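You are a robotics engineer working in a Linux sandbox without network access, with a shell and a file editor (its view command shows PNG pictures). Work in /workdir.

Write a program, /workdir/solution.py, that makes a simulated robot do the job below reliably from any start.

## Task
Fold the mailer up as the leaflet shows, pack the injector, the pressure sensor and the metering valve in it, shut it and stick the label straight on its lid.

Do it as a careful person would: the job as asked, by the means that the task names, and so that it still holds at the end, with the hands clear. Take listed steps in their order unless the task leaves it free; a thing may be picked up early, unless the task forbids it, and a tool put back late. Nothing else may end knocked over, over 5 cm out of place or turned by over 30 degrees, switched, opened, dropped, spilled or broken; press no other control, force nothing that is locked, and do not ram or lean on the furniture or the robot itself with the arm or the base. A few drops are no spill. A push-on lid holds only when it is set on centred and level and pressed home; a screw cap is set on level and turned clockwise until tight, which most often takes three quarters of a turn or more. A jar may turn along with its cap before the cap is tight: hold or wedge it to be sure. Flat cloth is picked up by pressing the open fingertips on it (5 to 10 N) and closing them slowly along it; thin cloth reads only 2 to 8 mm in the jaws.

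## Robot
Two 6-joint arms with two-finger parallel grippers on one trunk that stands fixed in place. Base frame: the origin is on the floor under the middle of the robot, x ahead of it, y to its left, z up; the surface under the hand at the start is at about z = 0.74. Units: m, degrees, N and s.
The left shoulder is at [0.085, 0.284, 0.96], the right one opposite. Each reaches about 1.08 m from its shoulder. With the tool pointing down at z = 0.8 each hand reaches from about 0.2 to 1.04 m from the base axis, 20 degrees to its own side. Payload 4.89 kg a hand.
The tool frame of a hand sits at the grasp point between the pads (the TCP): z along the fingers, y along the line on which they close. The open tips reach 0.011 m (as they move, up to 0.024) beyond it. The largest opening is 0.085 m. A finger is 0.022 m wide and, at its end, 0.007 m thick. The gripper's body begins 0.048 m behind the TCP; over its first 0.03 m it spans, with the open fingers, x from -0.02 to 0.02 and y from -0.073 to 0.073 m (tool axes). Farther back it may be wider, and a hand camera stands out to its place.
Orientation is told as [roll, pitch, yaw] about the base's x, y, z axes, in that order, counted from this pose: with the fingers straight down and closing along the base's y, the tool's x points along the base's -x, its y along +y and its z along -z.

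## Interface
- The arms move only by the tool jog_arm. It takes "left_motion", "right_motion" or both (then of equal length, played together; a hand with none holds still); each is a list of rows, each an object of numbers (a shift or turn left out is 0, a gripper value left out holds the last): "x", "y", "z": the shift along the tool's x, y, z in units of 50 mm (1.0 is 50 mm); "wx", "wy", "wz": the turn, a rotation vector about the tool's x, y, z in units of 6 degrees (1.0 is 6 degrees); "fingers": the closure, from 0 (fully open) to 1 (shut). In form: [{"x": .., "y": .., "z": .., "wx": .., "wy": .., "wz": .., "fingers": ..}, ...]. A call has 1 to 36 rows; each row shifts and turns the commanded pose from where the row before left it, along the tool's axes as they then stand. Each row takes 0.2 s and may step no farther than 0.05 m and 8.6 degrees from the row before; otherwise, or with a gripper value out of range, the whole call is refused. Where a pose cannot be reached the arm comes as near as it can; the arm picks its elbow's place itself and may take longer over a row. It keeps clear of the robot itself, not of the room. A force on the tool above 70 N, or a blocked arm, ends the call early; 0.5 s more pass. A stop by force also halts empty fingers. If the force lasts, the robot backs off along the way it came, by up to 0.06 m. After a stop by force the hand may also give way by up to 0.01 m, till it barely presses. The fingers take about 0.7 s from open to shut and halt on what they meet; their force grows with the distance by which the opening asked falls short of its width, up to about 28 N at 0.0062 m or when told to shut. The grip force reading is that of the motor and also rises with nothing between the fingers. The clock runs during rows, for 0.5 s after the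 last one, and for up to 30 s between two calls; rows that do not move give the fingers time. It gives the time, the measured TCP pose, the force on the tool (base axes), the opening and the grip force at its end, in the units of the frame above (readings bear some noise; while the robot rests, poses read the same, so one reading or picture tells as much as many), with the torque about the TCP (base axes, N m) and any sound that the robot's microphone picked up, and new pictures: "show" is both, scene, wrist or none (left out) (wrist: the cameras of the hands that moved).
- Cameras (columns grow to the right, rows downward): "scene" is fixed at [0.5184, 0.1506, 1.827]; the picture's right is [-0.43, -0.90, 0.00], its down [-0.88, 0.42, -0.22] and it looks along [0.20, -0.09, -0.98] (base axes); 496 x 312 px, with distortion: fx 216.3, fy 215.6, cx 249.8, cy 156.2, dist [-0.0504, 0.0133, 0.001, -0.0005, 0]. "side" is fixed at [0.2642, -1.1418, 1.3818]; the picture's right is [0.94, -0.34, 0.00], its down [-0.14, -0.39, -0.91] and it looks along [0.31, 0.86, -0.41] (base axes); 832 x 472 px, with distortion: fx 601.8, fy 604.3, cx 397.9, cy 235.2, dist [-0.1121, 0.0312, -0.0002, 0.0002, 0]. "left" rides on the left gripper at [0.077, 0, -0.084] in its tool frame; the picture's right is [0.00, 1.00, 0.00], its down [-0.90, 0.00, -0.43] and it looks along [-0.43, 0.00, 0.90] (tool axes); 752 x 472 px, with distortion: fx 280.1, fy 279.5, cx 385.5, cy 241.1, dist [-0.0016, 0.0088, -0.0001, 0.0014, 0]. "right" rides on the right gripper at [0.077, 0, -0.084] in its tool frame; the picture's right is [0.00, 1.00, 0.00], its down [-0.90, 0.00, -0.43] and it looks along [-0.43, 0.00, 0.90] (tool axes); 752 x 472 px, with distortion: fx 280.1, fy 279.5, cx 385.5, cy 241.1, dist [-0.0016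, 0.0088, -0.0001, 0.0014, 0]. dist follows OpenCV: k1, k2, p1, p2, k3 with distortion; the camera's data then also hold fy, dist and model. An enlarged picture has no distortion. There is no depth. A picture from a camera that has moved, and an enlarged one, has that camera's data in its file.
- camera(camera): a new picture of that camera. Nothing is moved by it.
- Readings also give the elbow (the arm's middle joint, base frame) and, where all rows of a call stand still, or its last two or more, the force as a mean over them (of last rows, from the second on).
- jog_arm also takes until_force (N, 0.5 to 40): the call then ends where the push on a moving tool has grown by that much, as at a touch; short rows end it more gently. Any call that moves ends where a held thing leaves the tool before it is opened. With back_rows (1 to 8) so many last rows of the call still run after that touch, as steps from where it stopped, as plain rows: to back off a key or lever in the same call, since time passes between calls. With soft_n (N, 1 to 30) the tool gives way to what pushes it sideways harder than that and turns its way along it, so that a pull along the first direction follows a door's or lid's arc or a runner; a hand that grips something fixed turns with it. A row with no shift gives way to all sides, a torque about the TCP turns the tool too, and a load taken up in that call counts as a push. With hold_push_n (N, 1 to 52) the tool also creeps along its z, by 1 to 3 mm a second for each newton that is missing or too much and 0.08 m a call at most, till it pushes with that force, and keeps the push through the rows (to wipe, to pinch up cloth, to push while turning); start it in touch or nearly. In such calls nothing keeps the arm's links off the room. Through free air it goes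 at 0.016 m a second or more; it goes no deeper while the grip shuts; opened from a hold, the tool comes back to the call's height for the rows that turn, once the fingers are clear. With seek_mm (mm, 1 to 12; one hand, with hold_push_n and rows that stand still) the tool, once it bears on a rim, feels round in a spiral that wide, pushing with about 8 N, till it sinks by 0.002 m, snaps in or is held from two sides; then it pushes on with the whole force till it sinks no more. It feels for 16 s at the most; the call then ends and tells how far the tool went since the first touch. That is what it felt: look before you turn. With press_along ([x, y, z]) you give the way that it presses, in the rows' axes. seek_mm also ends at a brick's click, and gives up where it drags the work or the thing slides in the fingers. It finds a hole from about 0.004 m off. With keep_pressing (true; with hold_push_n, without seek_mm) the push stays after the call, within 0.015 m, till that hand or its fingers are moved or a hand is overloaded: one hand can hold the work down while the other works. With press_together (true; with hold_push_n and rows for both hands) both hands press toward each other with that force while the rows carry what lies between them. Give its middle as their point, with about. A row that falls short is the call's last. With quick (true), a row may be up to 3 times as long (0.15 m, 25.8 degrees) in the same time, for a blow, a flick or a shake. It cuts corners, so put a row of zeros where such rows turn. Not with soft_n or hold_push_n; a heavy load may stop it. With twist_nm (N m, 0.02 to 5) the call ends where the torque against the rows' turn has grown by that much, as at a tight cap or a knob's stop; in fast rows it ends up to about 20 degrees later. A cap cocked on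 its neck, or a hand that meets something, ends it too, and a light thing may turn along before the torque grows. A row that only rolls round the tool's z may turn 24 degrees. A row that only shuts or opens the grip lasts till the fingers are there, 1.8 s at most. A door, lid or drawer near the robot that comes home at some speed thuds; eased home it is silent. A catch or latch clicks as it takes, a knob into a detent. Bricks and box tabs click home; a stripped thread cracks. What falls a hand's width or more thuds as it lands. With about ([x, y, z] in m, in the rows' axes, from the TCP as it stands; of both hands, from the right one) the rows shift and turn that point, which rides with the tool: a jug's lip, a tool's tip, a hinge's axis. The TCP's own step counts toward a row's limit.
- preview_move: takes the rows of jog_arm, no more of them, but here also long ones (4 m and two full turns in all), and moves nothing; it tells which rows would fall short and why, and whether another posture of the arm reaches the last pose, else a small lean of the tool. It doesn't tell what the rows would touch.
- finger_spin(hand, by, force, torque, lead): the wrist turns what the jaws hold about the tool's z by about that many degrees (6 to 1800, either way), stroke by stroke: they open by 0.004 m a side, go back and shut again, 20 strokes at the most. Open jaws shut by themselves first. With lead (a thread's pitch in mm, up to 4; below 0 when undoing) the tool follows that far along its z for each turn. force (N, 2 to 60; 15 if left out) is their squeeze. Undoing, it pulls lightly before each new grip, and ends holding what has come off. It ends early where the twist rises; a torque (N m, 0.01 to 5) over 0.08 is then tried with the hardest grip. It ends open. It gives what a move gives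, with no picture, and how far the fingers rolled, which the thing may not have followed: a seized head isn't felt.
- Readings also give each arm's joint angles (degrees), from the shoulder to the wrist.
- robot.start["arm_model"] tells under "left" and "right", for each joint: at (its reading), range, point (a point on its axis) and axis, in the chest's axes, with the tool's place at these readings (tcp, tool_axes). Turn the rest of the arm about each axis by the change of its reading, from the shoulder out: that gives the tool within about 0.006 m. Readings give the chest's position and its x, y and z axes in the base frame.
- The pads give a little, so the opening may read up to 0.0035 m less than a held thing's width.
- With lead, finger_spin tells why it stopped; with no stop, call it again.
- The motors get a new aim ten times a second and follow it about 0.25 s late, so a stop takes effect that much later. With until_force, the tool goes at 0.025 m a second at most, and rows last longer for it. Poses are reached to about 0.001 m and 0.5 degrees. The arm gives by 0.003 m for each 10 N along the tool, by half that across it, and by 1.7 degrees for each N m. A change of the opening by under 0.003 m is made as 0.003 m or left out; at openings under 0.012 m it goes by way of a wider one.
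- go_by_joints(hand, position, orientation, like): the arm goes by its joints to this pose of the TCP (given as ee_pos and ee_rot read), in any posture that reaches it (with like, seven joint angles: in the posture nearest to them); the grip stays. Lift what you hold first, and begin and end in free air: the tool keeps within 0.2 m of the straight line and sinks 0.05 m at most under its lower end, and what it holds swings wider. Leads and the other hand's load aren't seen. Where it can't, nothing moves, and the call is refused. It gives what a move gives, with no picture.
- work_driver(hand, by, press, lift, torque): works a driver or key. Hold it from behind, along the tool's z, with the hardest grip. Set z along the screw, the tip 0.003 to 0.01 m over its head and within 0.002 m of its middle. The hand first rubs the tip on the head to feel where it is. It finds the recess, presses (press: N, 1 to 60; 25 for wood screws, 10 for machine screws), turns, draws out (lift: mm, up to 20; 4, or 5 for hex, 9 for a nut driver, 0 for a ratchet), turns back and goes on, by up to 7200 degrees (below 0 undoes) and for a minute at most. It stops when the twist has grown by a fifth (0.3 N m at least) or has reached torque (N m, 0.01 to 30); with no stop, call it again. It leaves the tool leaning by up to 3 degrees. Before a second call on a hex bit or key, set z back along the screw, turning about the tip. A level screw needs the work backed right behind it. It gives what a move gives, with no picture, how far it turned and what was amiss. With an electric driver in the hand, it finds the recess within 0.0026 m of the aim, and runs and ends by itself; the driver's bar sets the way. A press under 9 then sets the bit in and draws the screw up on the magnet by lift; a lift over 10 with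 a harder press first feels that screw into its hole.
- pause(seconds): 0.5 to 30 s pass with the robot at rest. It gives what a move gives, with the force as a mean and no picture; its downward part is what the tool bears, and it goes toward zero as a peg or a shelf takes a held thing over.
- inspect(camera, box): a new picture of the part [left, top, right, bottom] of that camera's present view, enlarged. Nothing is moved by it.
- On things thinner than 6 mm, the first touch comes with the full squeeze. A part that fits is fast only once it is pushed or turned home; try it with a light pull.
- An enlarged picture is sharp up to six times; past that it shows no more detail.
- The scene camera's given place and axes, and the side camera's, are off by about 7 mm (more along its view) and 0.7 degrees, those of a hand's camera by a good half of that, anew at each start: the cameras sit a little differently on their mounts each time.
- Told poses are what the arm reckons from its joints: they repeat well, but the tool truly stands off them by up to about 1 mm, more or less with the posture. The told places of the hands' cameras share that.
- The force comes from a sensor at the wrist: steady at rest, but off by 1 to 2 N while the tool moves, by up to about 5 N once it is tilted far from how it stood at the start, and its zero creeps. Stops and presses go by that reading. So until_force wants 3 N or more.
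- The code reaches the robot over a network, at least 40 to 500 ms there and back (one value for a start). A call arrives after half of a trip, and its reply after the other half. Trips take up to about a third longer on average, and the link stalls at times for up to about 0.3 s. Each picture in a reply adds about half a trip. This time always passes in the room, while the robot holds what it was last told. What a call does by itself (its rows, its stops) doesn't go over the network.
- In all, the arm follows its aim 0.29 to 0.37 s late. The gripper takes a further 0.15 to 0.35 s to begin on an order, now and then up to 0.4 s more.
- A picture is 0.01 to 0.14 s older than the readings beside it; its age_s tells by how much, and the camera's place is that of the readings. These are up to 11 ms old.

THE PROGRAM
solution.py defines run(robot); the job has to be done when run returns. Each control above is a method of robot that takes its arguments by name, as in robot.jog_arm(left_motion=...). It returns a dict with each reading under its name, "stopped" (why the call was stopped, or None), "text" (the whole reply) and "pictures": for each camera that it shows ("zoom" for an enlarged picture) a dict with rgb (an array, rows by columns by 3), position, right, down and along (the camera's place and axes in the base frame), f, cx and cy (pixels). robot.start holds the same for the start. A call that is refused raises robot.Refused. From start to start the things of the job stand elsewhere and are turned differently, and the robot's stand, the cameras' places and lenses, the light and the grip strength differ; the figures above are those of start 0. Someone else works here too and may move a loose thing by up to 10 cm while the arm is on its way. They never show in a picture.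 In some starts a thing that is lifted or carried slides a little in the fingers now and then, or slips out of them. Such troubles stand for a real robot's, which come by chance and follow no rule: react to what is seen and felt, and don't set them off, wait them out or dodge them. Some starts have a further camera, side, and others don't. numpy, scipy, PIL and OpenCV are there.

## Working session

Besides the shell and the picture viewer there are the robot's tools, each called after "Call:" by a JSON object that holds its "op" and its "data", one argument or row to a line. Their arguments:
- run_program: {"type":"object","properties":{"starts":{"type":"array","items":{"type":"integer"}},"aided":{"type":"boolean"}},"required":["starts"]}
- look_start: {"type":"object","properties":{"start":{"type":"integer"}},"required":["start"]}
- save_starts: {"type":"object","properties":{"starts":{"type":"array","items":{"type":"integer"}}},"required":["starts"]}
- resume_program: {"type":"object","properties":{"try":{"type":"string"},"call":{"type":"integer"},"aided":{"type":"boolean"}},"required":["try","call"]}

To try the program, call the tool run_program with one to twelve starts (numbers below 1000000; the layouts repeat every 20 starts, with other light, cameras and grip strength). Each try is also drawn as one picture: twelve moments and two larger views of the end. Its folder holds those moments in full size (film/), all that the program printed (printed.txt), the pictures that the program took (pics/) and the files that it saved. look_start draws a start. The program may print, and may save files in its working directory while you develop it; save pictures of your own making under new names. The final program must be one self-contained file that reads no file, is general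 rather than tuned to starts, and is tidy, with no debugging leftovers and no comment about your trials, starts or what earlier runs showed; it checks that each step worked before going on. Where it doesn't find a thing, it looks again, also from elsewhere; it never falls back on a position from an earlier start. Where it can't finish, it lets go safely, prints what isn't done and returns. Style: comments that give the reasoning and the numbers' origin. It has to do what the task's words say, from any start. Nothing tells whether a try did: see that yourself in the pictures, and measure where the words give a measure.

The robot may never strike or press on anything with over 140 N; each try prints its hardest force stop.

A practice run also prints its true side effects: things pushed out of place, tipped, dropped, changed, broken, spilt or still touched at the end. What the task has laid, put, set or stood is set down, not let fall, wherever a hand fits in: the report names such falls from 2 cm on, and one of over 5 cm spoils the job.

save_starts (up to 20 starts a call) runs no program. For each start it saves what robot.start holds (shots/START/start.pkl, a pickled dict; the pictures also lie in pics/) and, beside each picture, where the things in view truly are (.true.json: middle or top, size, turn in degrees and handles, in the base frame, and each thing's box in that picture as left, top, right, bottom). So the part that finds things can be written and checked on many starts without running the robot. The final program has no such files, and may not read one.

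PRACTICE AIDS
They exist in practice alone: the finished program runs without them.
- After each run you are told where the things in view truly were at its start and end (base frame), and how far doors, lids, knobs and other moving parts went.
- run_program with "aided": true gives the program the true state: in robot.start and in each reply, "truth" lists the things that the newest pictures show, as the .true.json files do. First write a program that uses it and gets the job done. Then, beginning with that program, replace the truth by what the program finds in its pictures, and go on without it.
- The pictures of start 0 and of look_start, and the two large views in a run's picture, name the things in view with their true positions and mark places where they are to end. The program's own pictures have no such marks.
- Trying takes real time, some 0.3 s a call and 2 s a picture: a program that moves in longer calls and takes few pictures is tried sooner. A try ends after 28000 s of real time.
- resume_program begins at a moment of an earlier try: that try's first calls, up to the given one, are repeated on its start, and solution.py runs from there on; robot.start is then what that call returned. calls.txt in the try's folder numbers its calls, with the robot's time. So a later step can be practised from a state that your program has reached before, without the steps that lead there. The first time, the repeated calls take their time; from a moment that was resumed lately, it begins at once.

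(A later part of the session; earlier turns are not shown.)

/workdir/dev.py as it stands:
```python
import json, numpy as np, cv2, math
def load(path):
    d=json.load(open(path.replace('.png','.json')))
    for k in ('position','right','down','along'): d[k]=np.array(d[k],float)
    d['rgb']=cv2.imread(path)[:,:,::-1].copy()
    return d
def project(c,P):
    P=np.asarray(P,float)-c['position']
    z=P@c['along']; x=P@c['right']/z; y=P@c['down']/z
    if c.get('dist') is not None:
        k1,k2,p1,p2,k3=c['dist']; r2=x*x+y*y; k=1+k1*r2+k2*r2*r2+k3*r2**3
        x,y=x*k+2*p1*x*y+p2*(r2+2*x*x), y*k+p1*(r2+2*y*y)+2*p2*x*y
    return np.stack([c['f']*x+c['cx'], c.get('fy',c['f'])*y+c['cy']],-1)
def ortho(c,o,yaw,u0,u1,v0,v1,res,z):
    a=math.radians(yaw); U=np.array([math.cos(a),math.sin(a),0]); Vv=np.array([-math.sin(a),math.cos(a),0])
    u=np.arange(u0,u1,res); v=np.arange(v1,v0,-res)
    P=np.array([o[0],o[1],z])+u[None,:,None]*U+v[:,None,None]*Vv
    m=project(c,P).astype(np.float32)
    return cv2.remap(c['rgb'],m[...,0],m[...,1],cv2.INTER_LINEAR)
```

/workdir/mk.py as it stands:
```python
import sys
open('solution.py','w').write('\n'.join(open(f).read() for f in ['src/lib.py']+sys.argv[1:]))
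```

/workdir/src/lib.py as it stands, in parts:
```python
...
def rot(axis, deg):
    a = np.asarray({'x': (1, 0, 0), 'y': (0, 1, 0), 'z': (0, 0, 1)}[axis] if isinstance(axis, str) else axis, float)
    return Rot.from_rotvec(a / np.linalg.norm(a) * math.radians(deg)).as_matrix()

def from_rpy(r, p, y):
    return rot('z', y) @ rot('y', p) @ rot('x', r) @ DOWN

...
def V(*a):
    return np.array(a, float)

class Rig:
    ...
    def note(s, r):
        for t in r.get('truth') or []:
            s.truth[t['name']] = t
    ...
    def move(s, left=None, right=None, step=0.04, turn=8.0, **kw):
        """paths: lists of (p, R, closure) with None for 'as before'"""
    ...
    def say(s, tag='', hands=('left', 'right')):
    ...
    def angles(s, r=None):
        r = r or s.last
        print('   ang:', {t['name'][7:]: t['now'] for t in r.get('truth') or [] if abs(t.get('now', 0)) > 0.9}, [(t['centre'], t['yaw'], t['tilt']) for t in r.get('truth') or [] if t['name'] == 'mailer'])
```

Call:
{"op": "resume_program", "data": {
  "try": "008_start14",
  "call": 2,
  "aided": true
}}

```text
start 14: the program ran to its end; ended at 23 s after 8 calls; force stops 1, the hardest at 70 N; side effects: wp box is still touched; wp label feed is still touched; picture: runs/011_start14/film.png
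truly, at the start (base frame, m): mailer middle [0.715, -0.007, 0.741], turned -85.0 degrees; injector middle [0.649, 0.325, 0.75], turned -84.0 degrees; mailer inside top [0.719, -0.007, 0.743], turned -85.0 degrees; pressure sensor middle [0.802, 0.307, 0.752], turned -74.0 degrees; metering valve middle [0.89, 0.216, 0.751], turned -115.0 degrees; label middle [0.722, -0.403, 0.816], turned -114.0 degrees; mailer right front ear middle [0.651, -0.134, 0.741], turned to -0.0 degrees (shut 90.0, open 0.0); mailer right inner wall middle [0.73, -0.195, 0.741], turned to 0.0 degrees (shut 90.0, open 0.0); mailer right wall top middle [0.728, -0.167, 0.741], turned to 0.0 degrees (shut 90.0, open 0.0); mailer right outer wall middle [0.725, -0.137, 0.741], turned to -0.0 degrees (shut 90.0, open 0.0); mailer front wall middle [0.64, -0.013, 0.741], turned to 0.0 degrees (shut 90.0, open 0.0); mailer right back ear middle [0.798, -0.122, 0.741], turned to 0.0 degrees (shut 90.0, open 0.0); label feeder middle [0.77, -0.424, 0.777], turned -114.0 degrees; mailer left inner wall middle [0.7, 0.181, 0.741], turned to 0.0 degrees (shut 90.0, open 0.0); mailer left wall top middle [0.702, 0.152, 0.741], turned to -0.0 degrees (shut 90.0, open 0.0); mailer left outer wall middle [0.704, 0.122, 0.741], turned to -0.0 degrees (shut 90.0, open 0.0)
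truly, at the end (base frame, m): mailer middle [0.715, -0.007, 0.741], turned -85.0 degrees; injector middle [0.649, 0.325, 0.75], turned -84.0 degrees; mailer inside top [0.719, -0.007, 0.743], turned -85.0 degrees; pressure sensor middle [0.802, 0.307, 0.752], turned -74.0 degrees; metering valve middle [0.89, 0.216, 0.751], turned -115.0 degrees; label middle [0.722, -0.403, 0.816], turned -113.0 degrees; mailer left outer wall middle [0.705, 0.123, 0.742], turned to 0.0 degrees (shut 90.0, open 0.0); mailer right inner wall middle [0.73, -0.195, 0.742], turned to 0.0 degrees (shut 90.0, open 0.0); mailer left back ear middle [0.78, 0.119, 0.742], turned to 0.0 degrees (shut 90.0, open 0.0); mailer back wall middle [0.791, -0.001, 0.742], turned to 0.0 degrees (shut 90.0, open 0.0); mailer left wall top middle [0.703, 0.152, 0.742], turned to -0.0 degrees (shut 90.0, open 0.0); mailer right wall top middle [0.728, -0.166, 0.742], turned to -0.2 degrees (shut 90.0, open 0.0); mailer left front ear middle [0.632, 0.108, 0.742], turned to 0.0 degrees (shut 90.0, open 0.0); mailer front wall middle [0.64, -0.013, 0.742], turned to 0.0 degrees (shut 90.0, open 0.0); mailer left inner wall middle [0.7, 0.181, 0.742], turned to -0.0 degrees (shut 90.0, open 0.0); mailer right outer wall middle [0.726, -0.137, 0.742], turned to 0.1 degrees (shut 90.0, open 0.0)
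truly, parts that move: mailer right front ear turns from 90 (shut) to 0 (open) degrees: -0 at the start, -0 to -0 on the way, 0 at the end; mailer right inner wall turns from 90 (shut) to 0 (open) degrees: 0 at the start, 0 to 7.6 on the way, 0 at the end; mailer right wall top turns from 90 (shut) to 0 (open) degrees: 0 at the start, -0.2 to 8.1 on the way, -0.2 at the end; mailer right outer wall turns from 90 (shut) to 0 (open) degrees: -0 at the start, -0 to 7.5 on the way, 0.1 at the end; mailer front wall turns from 90 (shut) to 0 (open) degrees: 0 at the start, 0 to 0 on the way, 0 at the end; mailer right back ear turns from 90 (shut) to 0 (open) degrees: 0 at the start, 0 to 0 on the way, 0 at the end; mailer left inner wall turns from 90 (shut) to 0 (open) degrees: 0 at the start, 0 to 0 on the way, -0 at the end; mailer left wall top turns from 90 (shut) to 0 (open) degrees: -0 at the start, -0 to -0 on the way, -0 at the end
[edge] t=10.4 | R [0.7557, -0.2235, 0.7641] [-2.4, 0.0, 5.0] e=[-0.1, -2.6, 0.4] F=[0.0, -7.2, 1.2] g=0.0 
[arc] t=12.9 | R [0.7557, -0.2225, 0.7788] [-2.2, -0.1, 5.0] e=[0.2, -1.8, -0.3] F=[1.6, -3.9, 0.0] g=0.0 
   ang: {'right inner wall': 4.4, 'right wall top': 4.6, 'right outer wall': 3.2} [([0.715, -0.007, 0.741], -85.0, 0)]
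[arc] t=15.3 | R [0.7554, -0.2189, 0.794] [-1.6, 0.0, 5.0] e=[0.2, -2.0, 0.2] F=[0.4, -2.3, 0.3] g=0.0 
   ang: {'right inner wall': 7.6, 'right wall top': 8.1, 'right outer wall': 7.5} [([0.715, -0.007, 0.741], -85.0, 0)]
[arc] t=17.8 | R [0.7532, -0.1991, 0.8089] [-2.0, 0.2, 5.0] e=[-1.4, 10.9, -0.1] F=[-0.4, -0.3, 0.1] g=0.0 
   ang: {} [([0.715, -0.007, 0.741], -85.0, 0)]
[arc] t=20.2 | R [0.7512, -0.173, 0.8244] [-2.0, 0.2, 5.0] e=[-0.8, 12.7, 0.5] F=[-0.3, 0.0, -0.3] g=0.0 
   ang: {} [([0.715, -0.007, 0.741], -85.0, 0)]
   ang: {} [([0.715, -0.007, 0.741], -85.0, 0)]
```

```bash
cd /workdir
python3 - <<'E'
from dev import *
tiles=[]
for s in range(20):
    c=load(f'shots/{s}/pics/000_scene.png')
    im=ortho(c,(0,0),-90,-0.62,0.62,0.40,1.15,0.0028,0.742)[:,:,::-1].copy()
    for x in (0.5,0.75,1.0):
        y=int((1.15-x)/0.0028); cv2.line(im,(0,y),(im.shape[1],y),(0,0,255),1)
    cv2.line(im,(im.shape[1]//2,0),(im.shape[1]//2,im.shape[0]),(0,0,255),1)
    cv2.putText(im,str(s),(5,20),0,0.7,(0,255,255),2)
    tiles.append(im)
cv2.imwrite('v/layouts.png',np.vstack([np.hstack(tiles[r*4:r*4+4]) for r in range(5)]))
E
```

```text
(no output)
```

View /workdir/v/layouts.png

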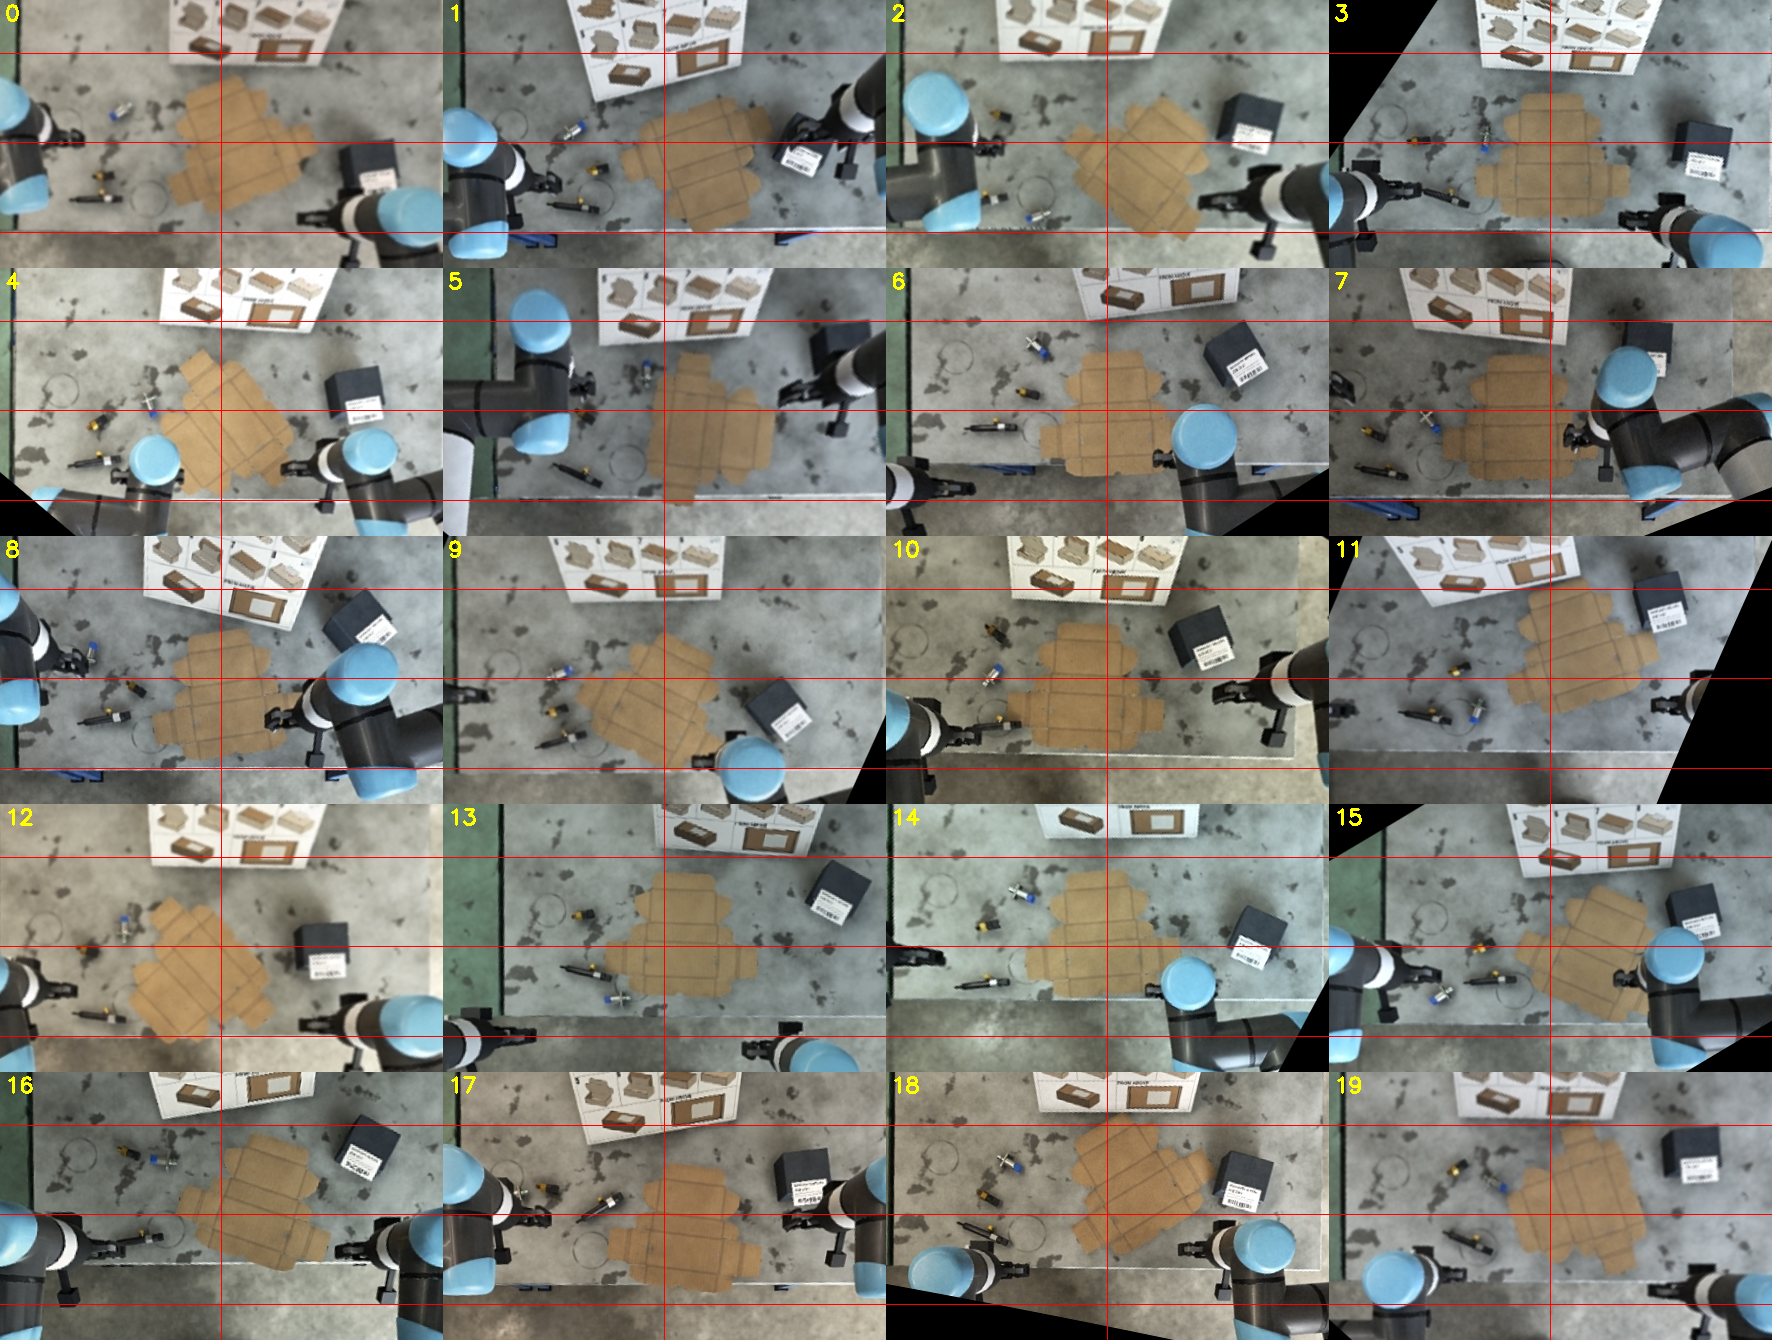

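```bash
cd /workdir
cat > src/e3.py <<'E'
def run(robot):
    g = Rig(robot)
    o = V(0.715, -0.007, 0.74); B = rot('z', -85)
    P = lambda u, v, z: o + B @ V(u, v, z) / 1000
    def L(u, v, z):
        R = B @ rot('z', 90) @ from_rpy(-35, 0, 0); return (P(u, v, z) - R @ V(0, 0.007, 0.0237), R, 1)
    def Rh(u, v, z):
        R = B @ rot('z', 90) @ from_rpy(35, 0, 0); return (P(u, v, z) - R @ V(0, -0.007, 0.0237), R, 1)
    robot.camera(camera='side')
    g.move(left=[L(-60, 20, 10), L(-60, 20, 10), L(-60, 20, 6), L(-60, 20, 2), ()], right=[(g.cmd['right'][0] + V(0, 0, 0.04), None), Rh(60, 20, 40), Rh(60, 20, 6), Rh(60, 20, 2), ()]); g.say('press')
    o = V(0.645, 0.0, 0.74); B = rot('z', -90)
    g.move(left=[L(-60, 20, 2), ()], right=[Rh(60, 20, 2), ()], step=0.008); g.say('drag'); g.angles()
    m = g.truth['mailer']; o = V(m['centre'][0], m['centre'][1], 0.74); B = rot('z', m['yaw'])
    def F(u, v, z, p=-55):
        R = B @ rot('z', 90) @ from_rpy(0, p, 0); return (P(u, v, z) - R @ V(-0.011, 0, 0.0237), R, 1)
    RL = g.cmd['left'][1]
    g.move(left=[(), (), (), ()], hold_push_n=30, press_along=(RL.T @ V(0, 0, -1)).tolist(), keep_pressing=True)
    g.move(right=[Rh(60, 20, 60), F(50, -125, 60), F(50, -125, -10), F(50, -85, -10)]); g.say('under', 'right')
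    def fold(a, p):
        r = 40
        pts = [F(50, -49 - r * math.cos(math.radians(b)) - 1.5 * math.sin(math.radians(b)), 1.5 + r * math.sin(math.radians(b)), p) for b in range(fold.at, a + 1, 10)]
        g.move(right=pts + [(), ()]); g.say(f'fold {a}', 'right'); g.angles()
        b = a - 60
        g.move(right=[F(50, -49 - r * math.cos(math.radians(b)) - 1.5 * math.sin(math.radians(b)), 1.5 + r * math.sin(math.radians(b)), p) for b in range(a - 10, a - 61, -10)]); g.angles()
        fold.at = a - 60
    fold.at = 0
    fold(30, -55); fold(60, -55); fold(90, -55); fold(120, -45)
    robot.camera(camera='side')
    fold(150, -30)
    g.note(robot.pause(seconds=5)); print(g.truth['mailer front wall']['now'])
E
python3 mk.py src/e3.py
```

```text
(no output)
```

Call:
{"op": "resume_program", "data": {
  "try": "008_start14",
  "call": 2,
  "aided": true
}}

```text
start 14: the program ran to its end; ended at 48 s after 17 calls; force stops 0; side effects: wp box is still touched; wp box front is still touched; picture: runs/012_start14/film.png
truly, at the start (base frame, m): mailer middle [0.715, -0.007, 0.741], turned -85.0 degrees; injector middle [0.649, 0.325, 0.75], turned -84.0 degrees; mailer inside top [0.719, -0.007, 0.743], turned -85.0 degrees; pressure sensor middle [0.802, 0.307, 0.752], turned -74.0 degrees; metering valve middle [0.89, 0.216, 0.751], turned -115.0 degrees; label middle [0.722, -0.403, 0.816], turned -114.0 degrees; mailer right front ear middle [0.651, -0.134, 0.741], turned to -0.0 degrees (shut 90.0, open 0.0); mailer right inner wall middle [0.73, -0.195, 0.741], turned to 0.0 degrees (shut 90.0, open 0.0); mailer right wall top middle [0.728, -0.167, 0.741], turned to 0.0 degrees (shut 90.0, open 0.0); mailer right outer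 wall middle [0.725, -0.137, 0.741], turned to -0.0 degrees (shut 90.0, open 0.0); mailer front wall middle [0.64, -0.013, 0.741], turned to 0.0 degrees (shut 90.0, open 0.0); mailer right back ear middle [0.798, -0.122, 0.741], turned to 0.0 degrees (shut 90.0, open 0.0); label feeder middle [0.77, -0.424, 0.777], turned -114.0 degrees; mailer left inner wall middle [0.7, 0.181, 0.741], turned to 0.0 degrees (shut 90.0, open 0.0); mailer left wall top middle [0.702, 0.152, 0.741], turned to -0.0 degrees (shut 90.0, open 0.0); mailer left outer wall middle [0.704, 0.122, 0.741], turned to -0.0 degrees (shut 90.0, open 0.0)
truly, at the end (base frame, m): mailer middle [0.657, -0.003, 0.741], turned -86.0 degrees; injector middle [0.649, 0.325, 0.75], turned -84.0 degrees; mailer inside top [0.661, -0.003, 0.743], turned -86.0 degrees; pressure sensor middle [0.802, 0.307, 0.752], turned -74.0 degrees; metering valve middle [0.89, 0.216, 0.751], turned -115.0 degrees; label middle [0.722, -0.403, 0.816], turned -114.0 degrees; mailer front wall middle [0.606, -0.006, 0.768], turned to 86.1 degrees (shut 90.0, open 0.0); mailer left outer wall middle [0.648, 0.127, 0.742], turned to 0.0 degrees (shut 90.0, open 0.0); mailer left back ear middle [0.723, 0.123, 0.742], turned to 0.0 degrees (shut 90.0, open 0.0); mailer right front ear middle [0.613, -0.127, 0.766], turned to -3.3 degrees (shut 90.0, open 0.0); mailer left front ear middle [0.597, 0.114, 0.766], turned to -3.3 degrees (shut 90.0, open 0.0); mailer left wall top middle [0.646, 0.156, 0.742], turned to -0.0 degrees (shut 90.0, open 0.0); mailer back wall middle [0.733, 0.002, 0.741], turned to 0.0 degrees (shut 90.0, open 0.0); mailer left inner wall middle [0.645, 0.185, 0.742], turned to -0.0 degrees (shut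 90.0, open 0.0); mailer right outer wall middle [0.666, -0.133, 0.742], turned to 0.1 degrees (shut 90.0, open 0.0); mailer left lid wing middle [0.799, 0.118, 0.742], turned to 0.0 degrees (shut 90.0, open 0.0)
truly, parts that move: mailer right front ear turns from 90 (shut) to 0 (open) degrees: -0 at the start, -16.2 to -0 on the way, -3.3 at the end; mailer right inner wall turns from 90 (shut) to 0 (open) degrees: 0 at the start, 0 to 0 on the way, 0 at the end; mailer right wall top turns from 90 (shut) to 0 (open) degrees: 0 at the start, 0 to 0 on the way, -0 at the end; mailer right outer wall turns from 90 (shut) to 0 (open) degrees: -0 at the start, -0 to 0.2 on the way, 0.1 at the end; mailer front wall turns from 90 (shut) to 0 (open) degrees: 0 at the start, 0 to 142.4 on the way, 86.1 at the end; mailer right back ear turns from 90 (shut) to 0 (open) degrees: 0 at the start, 0 to 0 on the way, 0 at the end; mailer left inner wall turns from 90 (shut) to 0 (open) degrees: 0 at the start, 0 to 0 on the way, -0 at the end; mailer left wall top turns from 90 (shut) to 0 (open) degrees: -0 at the start, -0 to -0 on the way, -0 at the end
[press] t=8.0 | L [0.7287, 0.0627, 0.763] [-35.0, 0.0, 5.0] e=[-0.3, 0.4, -2.4] F=[-4.0, -0.6, 16.7] g=0.0 | R [0.7406, -0.073, 0.7652] [34.8, 0.1, 5.2] e=[-0.2, -0.1, -0.2] F=[0.6, 0.5, 0.6] g=0.0 
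[drag] t=11.3 | L [0.6679, 0.0687, 0.7632] [-34.9, -0.4, 0.2] e=[2.9, 0.8, -2.2] F=[5.7, -1.3, 14.8] g=0.0 | R [0.6655, -0.0674, 0.765] [34.8, -0.2, 0.3] e=[0.5, 0.5, -0.4] F=[0.9, 0.6, 1.2] g=0.0 
   ang: {} [([0.656, -0.003, 0.741], -87.0, 0)]
[under] t=16.8 | R [0.5477, -0.0587, 0.7338] [0.4, -54.9, 2.8] e=[-0.3, 0.0, -0.8] F=[-0.4, 0.7, 1.7] g=0.0 
[fold 30] t=18.8 | R [0.5481, -0.0588, 0.7657] [-0.1, -55.1, 3.3] e=[-0.6, -0.1, -0.4] F=[0.5, 0.9, -3.6] g=0.0 
   ang: {'front wall': 31.3} [([0.656, -0.003, 0.742], -87.0, 0)]
   ang: {'front wall': 12.6} [([0.656, -0.003, 0.741], -87.0, 0)]
[fold 60] t=24.1 | R [0.5617, -0.058, 0.779] [-0.4, -54.9, 3.4] e=[-1.0, -0.0, -1.7] F=[-2.3, -1.1, -2.6] g=0.0 
   ang: {'front wall': 55.6} [([0.657, -0.003, 0.741], -86.0, 0)]
   ang: {'front wall': 25.8} [([0.657, -0.003, 0.741], -86.0, 0)]
[fold 90] t=29.3 | R [0.58, -0.0562, 0.7866] [-0.2, -55.2, 3.3] e=[-2.5, 0.7, 0.5] F=[-4.3, -0.3, 2.9] g=0.0 
   ang: {'front wall': 84.0} [([0.657, -0.003, 0.741], -86.0, 0)]
   ang: {'front wall': 41.6} [([0.657, -0.003, 0.741], -86.0, 0)]
[fold 120] t=34.9 | R [0.6029, -0.0551, 0.787] [0.1, -45.2, 3.2] e=[-1.0, 0.7, 1.9] F=[-3.0, 0.6, 5.7] g=0.0 
   ang: {'front wall': 115.1} [([0.657, -0.003, 0.741], -86.0, 0)]
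   ang: {'front wall': 58.8} [([0.657, -0.003, 0.741], -86.0, 0)]
[fold 150] t=40.6 | R [0.6206, -0.0541, 0.7813] [0.1, -30.4, 3.1] e=[-1.6, 0.7, 4.8] F=[-7.3, -1.6, 11.6] g=0.0 
   ang: {'front wall': 142.4, 'left front ear': -16.2, 'right front ear': -16.2} [([0.657, -0.003, 0.741], -86.0, 0)]
   ang: {'front wall': 86.1, 'right front ear': -3.3, 'left front ear': -3.3} [([0.657, -0.003, 0.741], -86.0, 0)]
86.1
```

```bash
cd /workdir; cut -c1-230 runs/012*/printed.txt | head -12; ls runs/012*/pics/*.png
```

```text
[press] t=8.0 | L [0.7287, 0.0627, 0.763] [-35.0, 0.0, 5.0] e=[-0.3, 0.4, -2.4] F=[-4.0, -0.6, 16.7] g=0.0 | R [0.7406, -0.073, 0.7652] [34.8, 0.1, 5.2] e=[-0.2, -0.1, -0.2] F=[0.6, 0.5, 0.6] g=0.0 
[drag] t=11.3 | L [0.6679, 0.0687, 0.7632] [-34.9, -0.4, 0.2] e=[2.9, 0.8, -2.2] F=[5.7, -1.3, 14.8] g=0.0 | R [0.6655, -0.0674, 0.765] [34.8, -0.2, 0.3] e=[0.5, 0.5, -0.4] F=[0.9, 0.6, 1.2] g=0.0 
   ang: {} [([0.656, -0.003, 0.741], -87.0, 0)]
[under] t=16.8 | R [0.5477, -0.0587, 0.7338] [0.4, -54.9, 2.8] e=[-0.3, 0.0, -0.8] F=[-0.4, 0.7, 1.7] g=0.0 
[fold 30] t=18.8 | R [0.5481, -0.0588, 0.7657] [-0.1, -55.1, 3.3] e=[-0.6, -0.1, -0.4] F=[0.5, 0.9, -3.6] g=0.0 
   ang: {'front wall': 31.3} [([0.656, -0.003, 0.742], -87.0, 0)]
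   ang: {'front wall': 12.6} [([0.656, -0.003, 0.741], -87.0, 0)]
[fold 60] t=24.1 | R [0.5617, -0.058, 0.779] [-0.4, -54.9, 3.4] e=[-1.0, -0.0, -1.7] F=[-2.3, -1.1, -2.6] g=0.0 
   ang: {'front wall': 55.6} [([0.657, -0.003, 0.741], -86.0, 0)]
   ang: {'front wall': 25.8} [([0.657, -0.003, 0.741], -86.0, 0)]
[fold 90] t=29.3 | R [0.58, -0.0562, 0.7866] [-0.2, -55.2, 3.3] e=[-2.5, 0.7, 0.5] F=[-4.3, -0.3, 2.9] g=0.0 
   ang: {'front wall': 84.0} [([0.657, -0.003, 0.741], -86.0, 0)]
runs/012_start14/pics/004_side.png
runs/012_start14/pics/022_side.png
```

```bash
cd /workdir
cat > src/e3.py <<'E'
def run(robot):
    g = Rig(robot)
    o = V(0.657, -0.003, 0.74); B = rot('z', -86.5)
    P = lambda u, v, z: o + B @ V(u, v, z) / 1000
    def F(u, v, z, p=-30):
        R = B @ rot('z', 90) @ from_rpy(0, p, 0); return (P(u, v, z) - R @ V(-0.011, 0, 0.0237), R, 1)
    robot.camera(camera='side')
    A = lambda b, r=40, p=-30: F(50, -49 - r * math.cos(math.radians(b)) - 1.5 * math.sin(math.radians(b)), 1.5 + r * math.sin(math.radians(b)) - 1.5 * math.cos(math.radians(b)), p)
    g.move(right=[A(70), A(50), A(40)]); g.angles()
    g.move(right=[A(b) for b in (70, 90, 105, 120)] + [(), ()]); g.say('120', 'right'); g.angles()
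    g.note(robot.pause(seconds=12))
    g.move(right=[A(b) for b in (105, 90, 70, 40)]); g.angles()
    for top in (160, 180):
        g.move(right=[A(b, 44, -30) for b in range(60, top + 1, 20)] + [(), ()]); g.say(top, 'right'); g.angles()
        g.move(right=[A(b, 44, -30) for b in range(top - 20, 39, -20)]); g.angles()
    robot.inspect(camera='side', box=[250, 100, 650, 340])
E
python3 mk.py src/e3.py
```

```text
(no output)
```

Call:
{"op": "resume_program", "data": {
  "try": "012_start14",
  "call": 18,
  "aided": true
}}

```text
start 14: the program ran to its end; ended at 70 s after 10 calls; force stops 1, the hardest at 70 N; side effects: wp box is still touched; picture: runs/013_start14/film.png
truly, at the start (base frame, m): mailer middle [0.715, -0.007, 0.741], turned -85.0 degrees; injector middle [0.649, 0.325, 0.75], turned -84.0 degrees; mailer inside top [0.719, -0.007, 0.743], turned -85.0 degrees; pressure sensor middle [0.802, 0.307, 0.752], turned -74.0 degrees; metering valve middle [0.89, 0.216, 0.751], turned -115.0 degrees; label middle [0.722, -0.403, 0.816], turned -114.0 degrees; mailer right front ear middle [0.651, -0.134, 0.741], turned to -0.0 degrees (shut 90.0, open 0.0); mailer right inner wall middle [0.73, -0.195, 0.741], turned to 0.0 degrees (shut 90.0, open 0.0); mailer right wall top middle [0.728, -0.167, 0.741], turned to 0.0 degrees (shut 90.0, open 0.0); mailer right outer wall middle [0.725, -0.137, 0.741], turned to -0.0 degrees (shut 90.0, open 0.0); mailer front wall middle [0.64, -0.013, 0.741], turned to 0.0 degrees (shut 90.0, open 0.0); mailer right back ear middle [0.798, -0.122, 0.741], turned to 0.0 degrees (shut 90.0, open 0.0); label feeder middle [0.77, -0.424, 0.777], turned -114.0 degrees; mailer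 left inner wall middle [0.7, 0.181, 0.741], turned to 0.0 degrees (shut 90.0, open 0.0); mailer left wall top middle [0.702, 0.152, 0.741], turned to -0.0 degrees (shut 90.0, open 0.0); mailer left outer wall middle [0.704, 0.122, 0.741], turned to -0.0 degrees (shut 90.0, open 0.0)
truly, at the end (base frame, m): mailer middle [0.675, -0.001, 0.741], turned -77.0 degrees; injector middle [0.649, 0.325, 0.75], turned -84.0 degrees; mailer inside top [0.679, -0.001, 0.743], turned -77.0 degrees; pressure sensor middle [0.802, 0.307, 0.752], turned -74.0 degrees; metering valve middle [0.89, 0.216, 0.751], turned -115.0 degrees; label middle [0.722, -0.403, 0.816], turned -114.0 degrees; mailer left outer wall middle [0.645, 0.125, 0.742], turned to 0.2 degrees (shut 90.0, open 0.0); mailer front wall middle [0.623, -0.013, 0.767], turned to 80.5 degrees (shut 90.0, open 0.0); mailer left front ear middle [0.592, 0.104, 0.766], turned to -9.3 degrees (shut 90.0, open 0.0); mailer left back ear middle [0.72, 0.133, 0.742], turned to 0.3 degrees (shut 90.0, open 0.0); mailer left wall top middle [0.639, 0.154, 0.742], turned to -0.0 degrees (shut 90.0, open 0.0); mailer back wall middle [0.748, 0.016, 0.742], turned to 0.0 degrees (shut 90.0, open 0.0); mailer right front ear middle [0.647, -0.132, 0.766], turned to -9.3 degrees (shut 90.0, open 0.0); mailer left inner wall middle [0.632, 0.183, 0.742], turned to -0.0 degrees (shut 90.0, open 0.0); mailer left lid wing middle [0.796, 0.14, 0.742], turned to 0.0 degrees (shut 90.0, open 0.0); mailer lid middle [0.82, 0.032, 0.742], turned to -0.0 degrees (shut 90.0, open 0.0)
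truly, parts that move: mailer right front ear turns from 90 (shut) to 0 (open) degrees: -0 at the start, -24.9 to -0 on the way, -9.3 at the end; mailer right inner wall turns from 90 (shut) to 0 (open) degrees: 0 at the start, 0 to 0 on the way, 0 at the end; mailer right wall top turns from 90 (shut) to 0 (open) degrees: 0 at the start, 0 to 0 on the way, 0 at the end; mailer right outer wall turns from 90 (shut) to 0 (open) degrees: -0 at the start, -0 to 0.3 on the way, 0.1 at the end; mailer front wall turns from 90 (shut) to 0 (open) degrees: 0 at the start, 0 to 146.1 on the way, 80.5 at the end; mailer right back ear turns from 90 (shut) to 0 (open) degrees: 0 at the start, 0 to 0 on the way, 0 at the end; mailer left inner wall turns from 90 (shut) to 0 (open) degrees: 0 at the start, 0 to 0 on the way, -0 at the end; mailer left wall top turns from 90 (shut) to 0 (open) degrees: -0 at the start, -0 to -0 on the way, -0 at the end
   ang: {'front wall': 73.6, 'right front ear': -3.3, 'left front ear': -3.3} [([0.657, -0.003, 0.741], -86.0, 0)]
[120] t=46.4 | R [0.6079, -0.056, 0.7917] [0.1, -29.8, 3.2] e=[-0.6, 0.1, -0.2] F=[-3.9, 0.4, 1.3] g=0.0 
   ang: {'front wall': 118.7, 'left front ear': -3.3, 'right front ear': -3.3} [([0.657, -0.003, 0.741], -86.0, 0)]
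   ang: {'front wall': 73.6, 'right front ear': -3.3, 'left front ear': -3.3} [([0.657, -0.003, 0.741], -86.0, 0)]
[160] t=62.9 | R [0.6236, -0.0542, 0.786] [0.1, -30.3, 3.2] e=[0.0, 0.0, 0.0] F=[-1.4, 0.6, 5.8] g=0.0 STOP: stopped in row 8 (left hand): the force on the tool passed its limit a ['stops so far: 1, the hardest at 70 N']
   ang: {'front wall': 138.1, 'left front ear': -10.2, 'right front ear': -10.2} [([0.659, -0.003, 0.741], -85.0, 0)]
   ang: {'front wall': 76.1, 'left front ear': -3.8, 'right front ear': -3.8} [([0.66, -0.003, 0.741], -85.0, 0)]
[180] t=67.6 | R [0.6324, -0.0537, 0.7704] [0.2, -31.3, 3.4] e=[-1.3, 0.8, 12.4] F=[-9.1, -2.0, 29.3] g=0.0 ['stops so far: 1, the hardest at 70 N']
   ang: {'front wall': 146.1, 'left front ear': -24.9, 'right front ear': -24.9} [([0.673, -0.001, 0.741], -78.0, 0)]
   ang: {'front wall': 80.5, 'left front ear': -9.3, 'right front ear': -9.3} [([0.675, -0.001, 0.741], -77.0, 0)]
```

```bash
cd /workdir
for gl in osmesa egl; do MUJOCO_GL=$gl python3 -c "
import mujoco
m=mujoco.MjModel.from_xml_string('<mujoco><worldbody><geom size=\"1\"/></worldbody></mujoco>');d=mujoco.MjData(m)
r=mujoco.Renderer(m,100,100);mujoco.mj_forward(m,d);r.update_scene(d);print('$gl',r.render().shape)" 2>&1 | tail -1; done
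```

```text
AttributeError: 'NoneType' object has no attribute 'glGetError'
AttributeError: 'NoneType' object has no attribute 'eglQueryString'
```

View /workdir/runs/013_start14/pics/029_zoom.png

```text
The path /workdir/runs/013_start14/pics/029_zoom.png does not exist. Please provide a valid path.
```

```bash
cd /workdir; ls runs/013_start14/pics/*.png runs/013_start14/film
```

```text
runs/013_start14/pics/027_side.png
runs/013_start14/pics/039_zoom.png

runs/013_start14/film:
00_0s.png
01_5s.png
02_11s.png
03_17s.png
04_24s.png
05_29s.png
06_41s.png
07_46s.png
08_59s.png
09_65s.png
10_70s.png
11_70s.png
```

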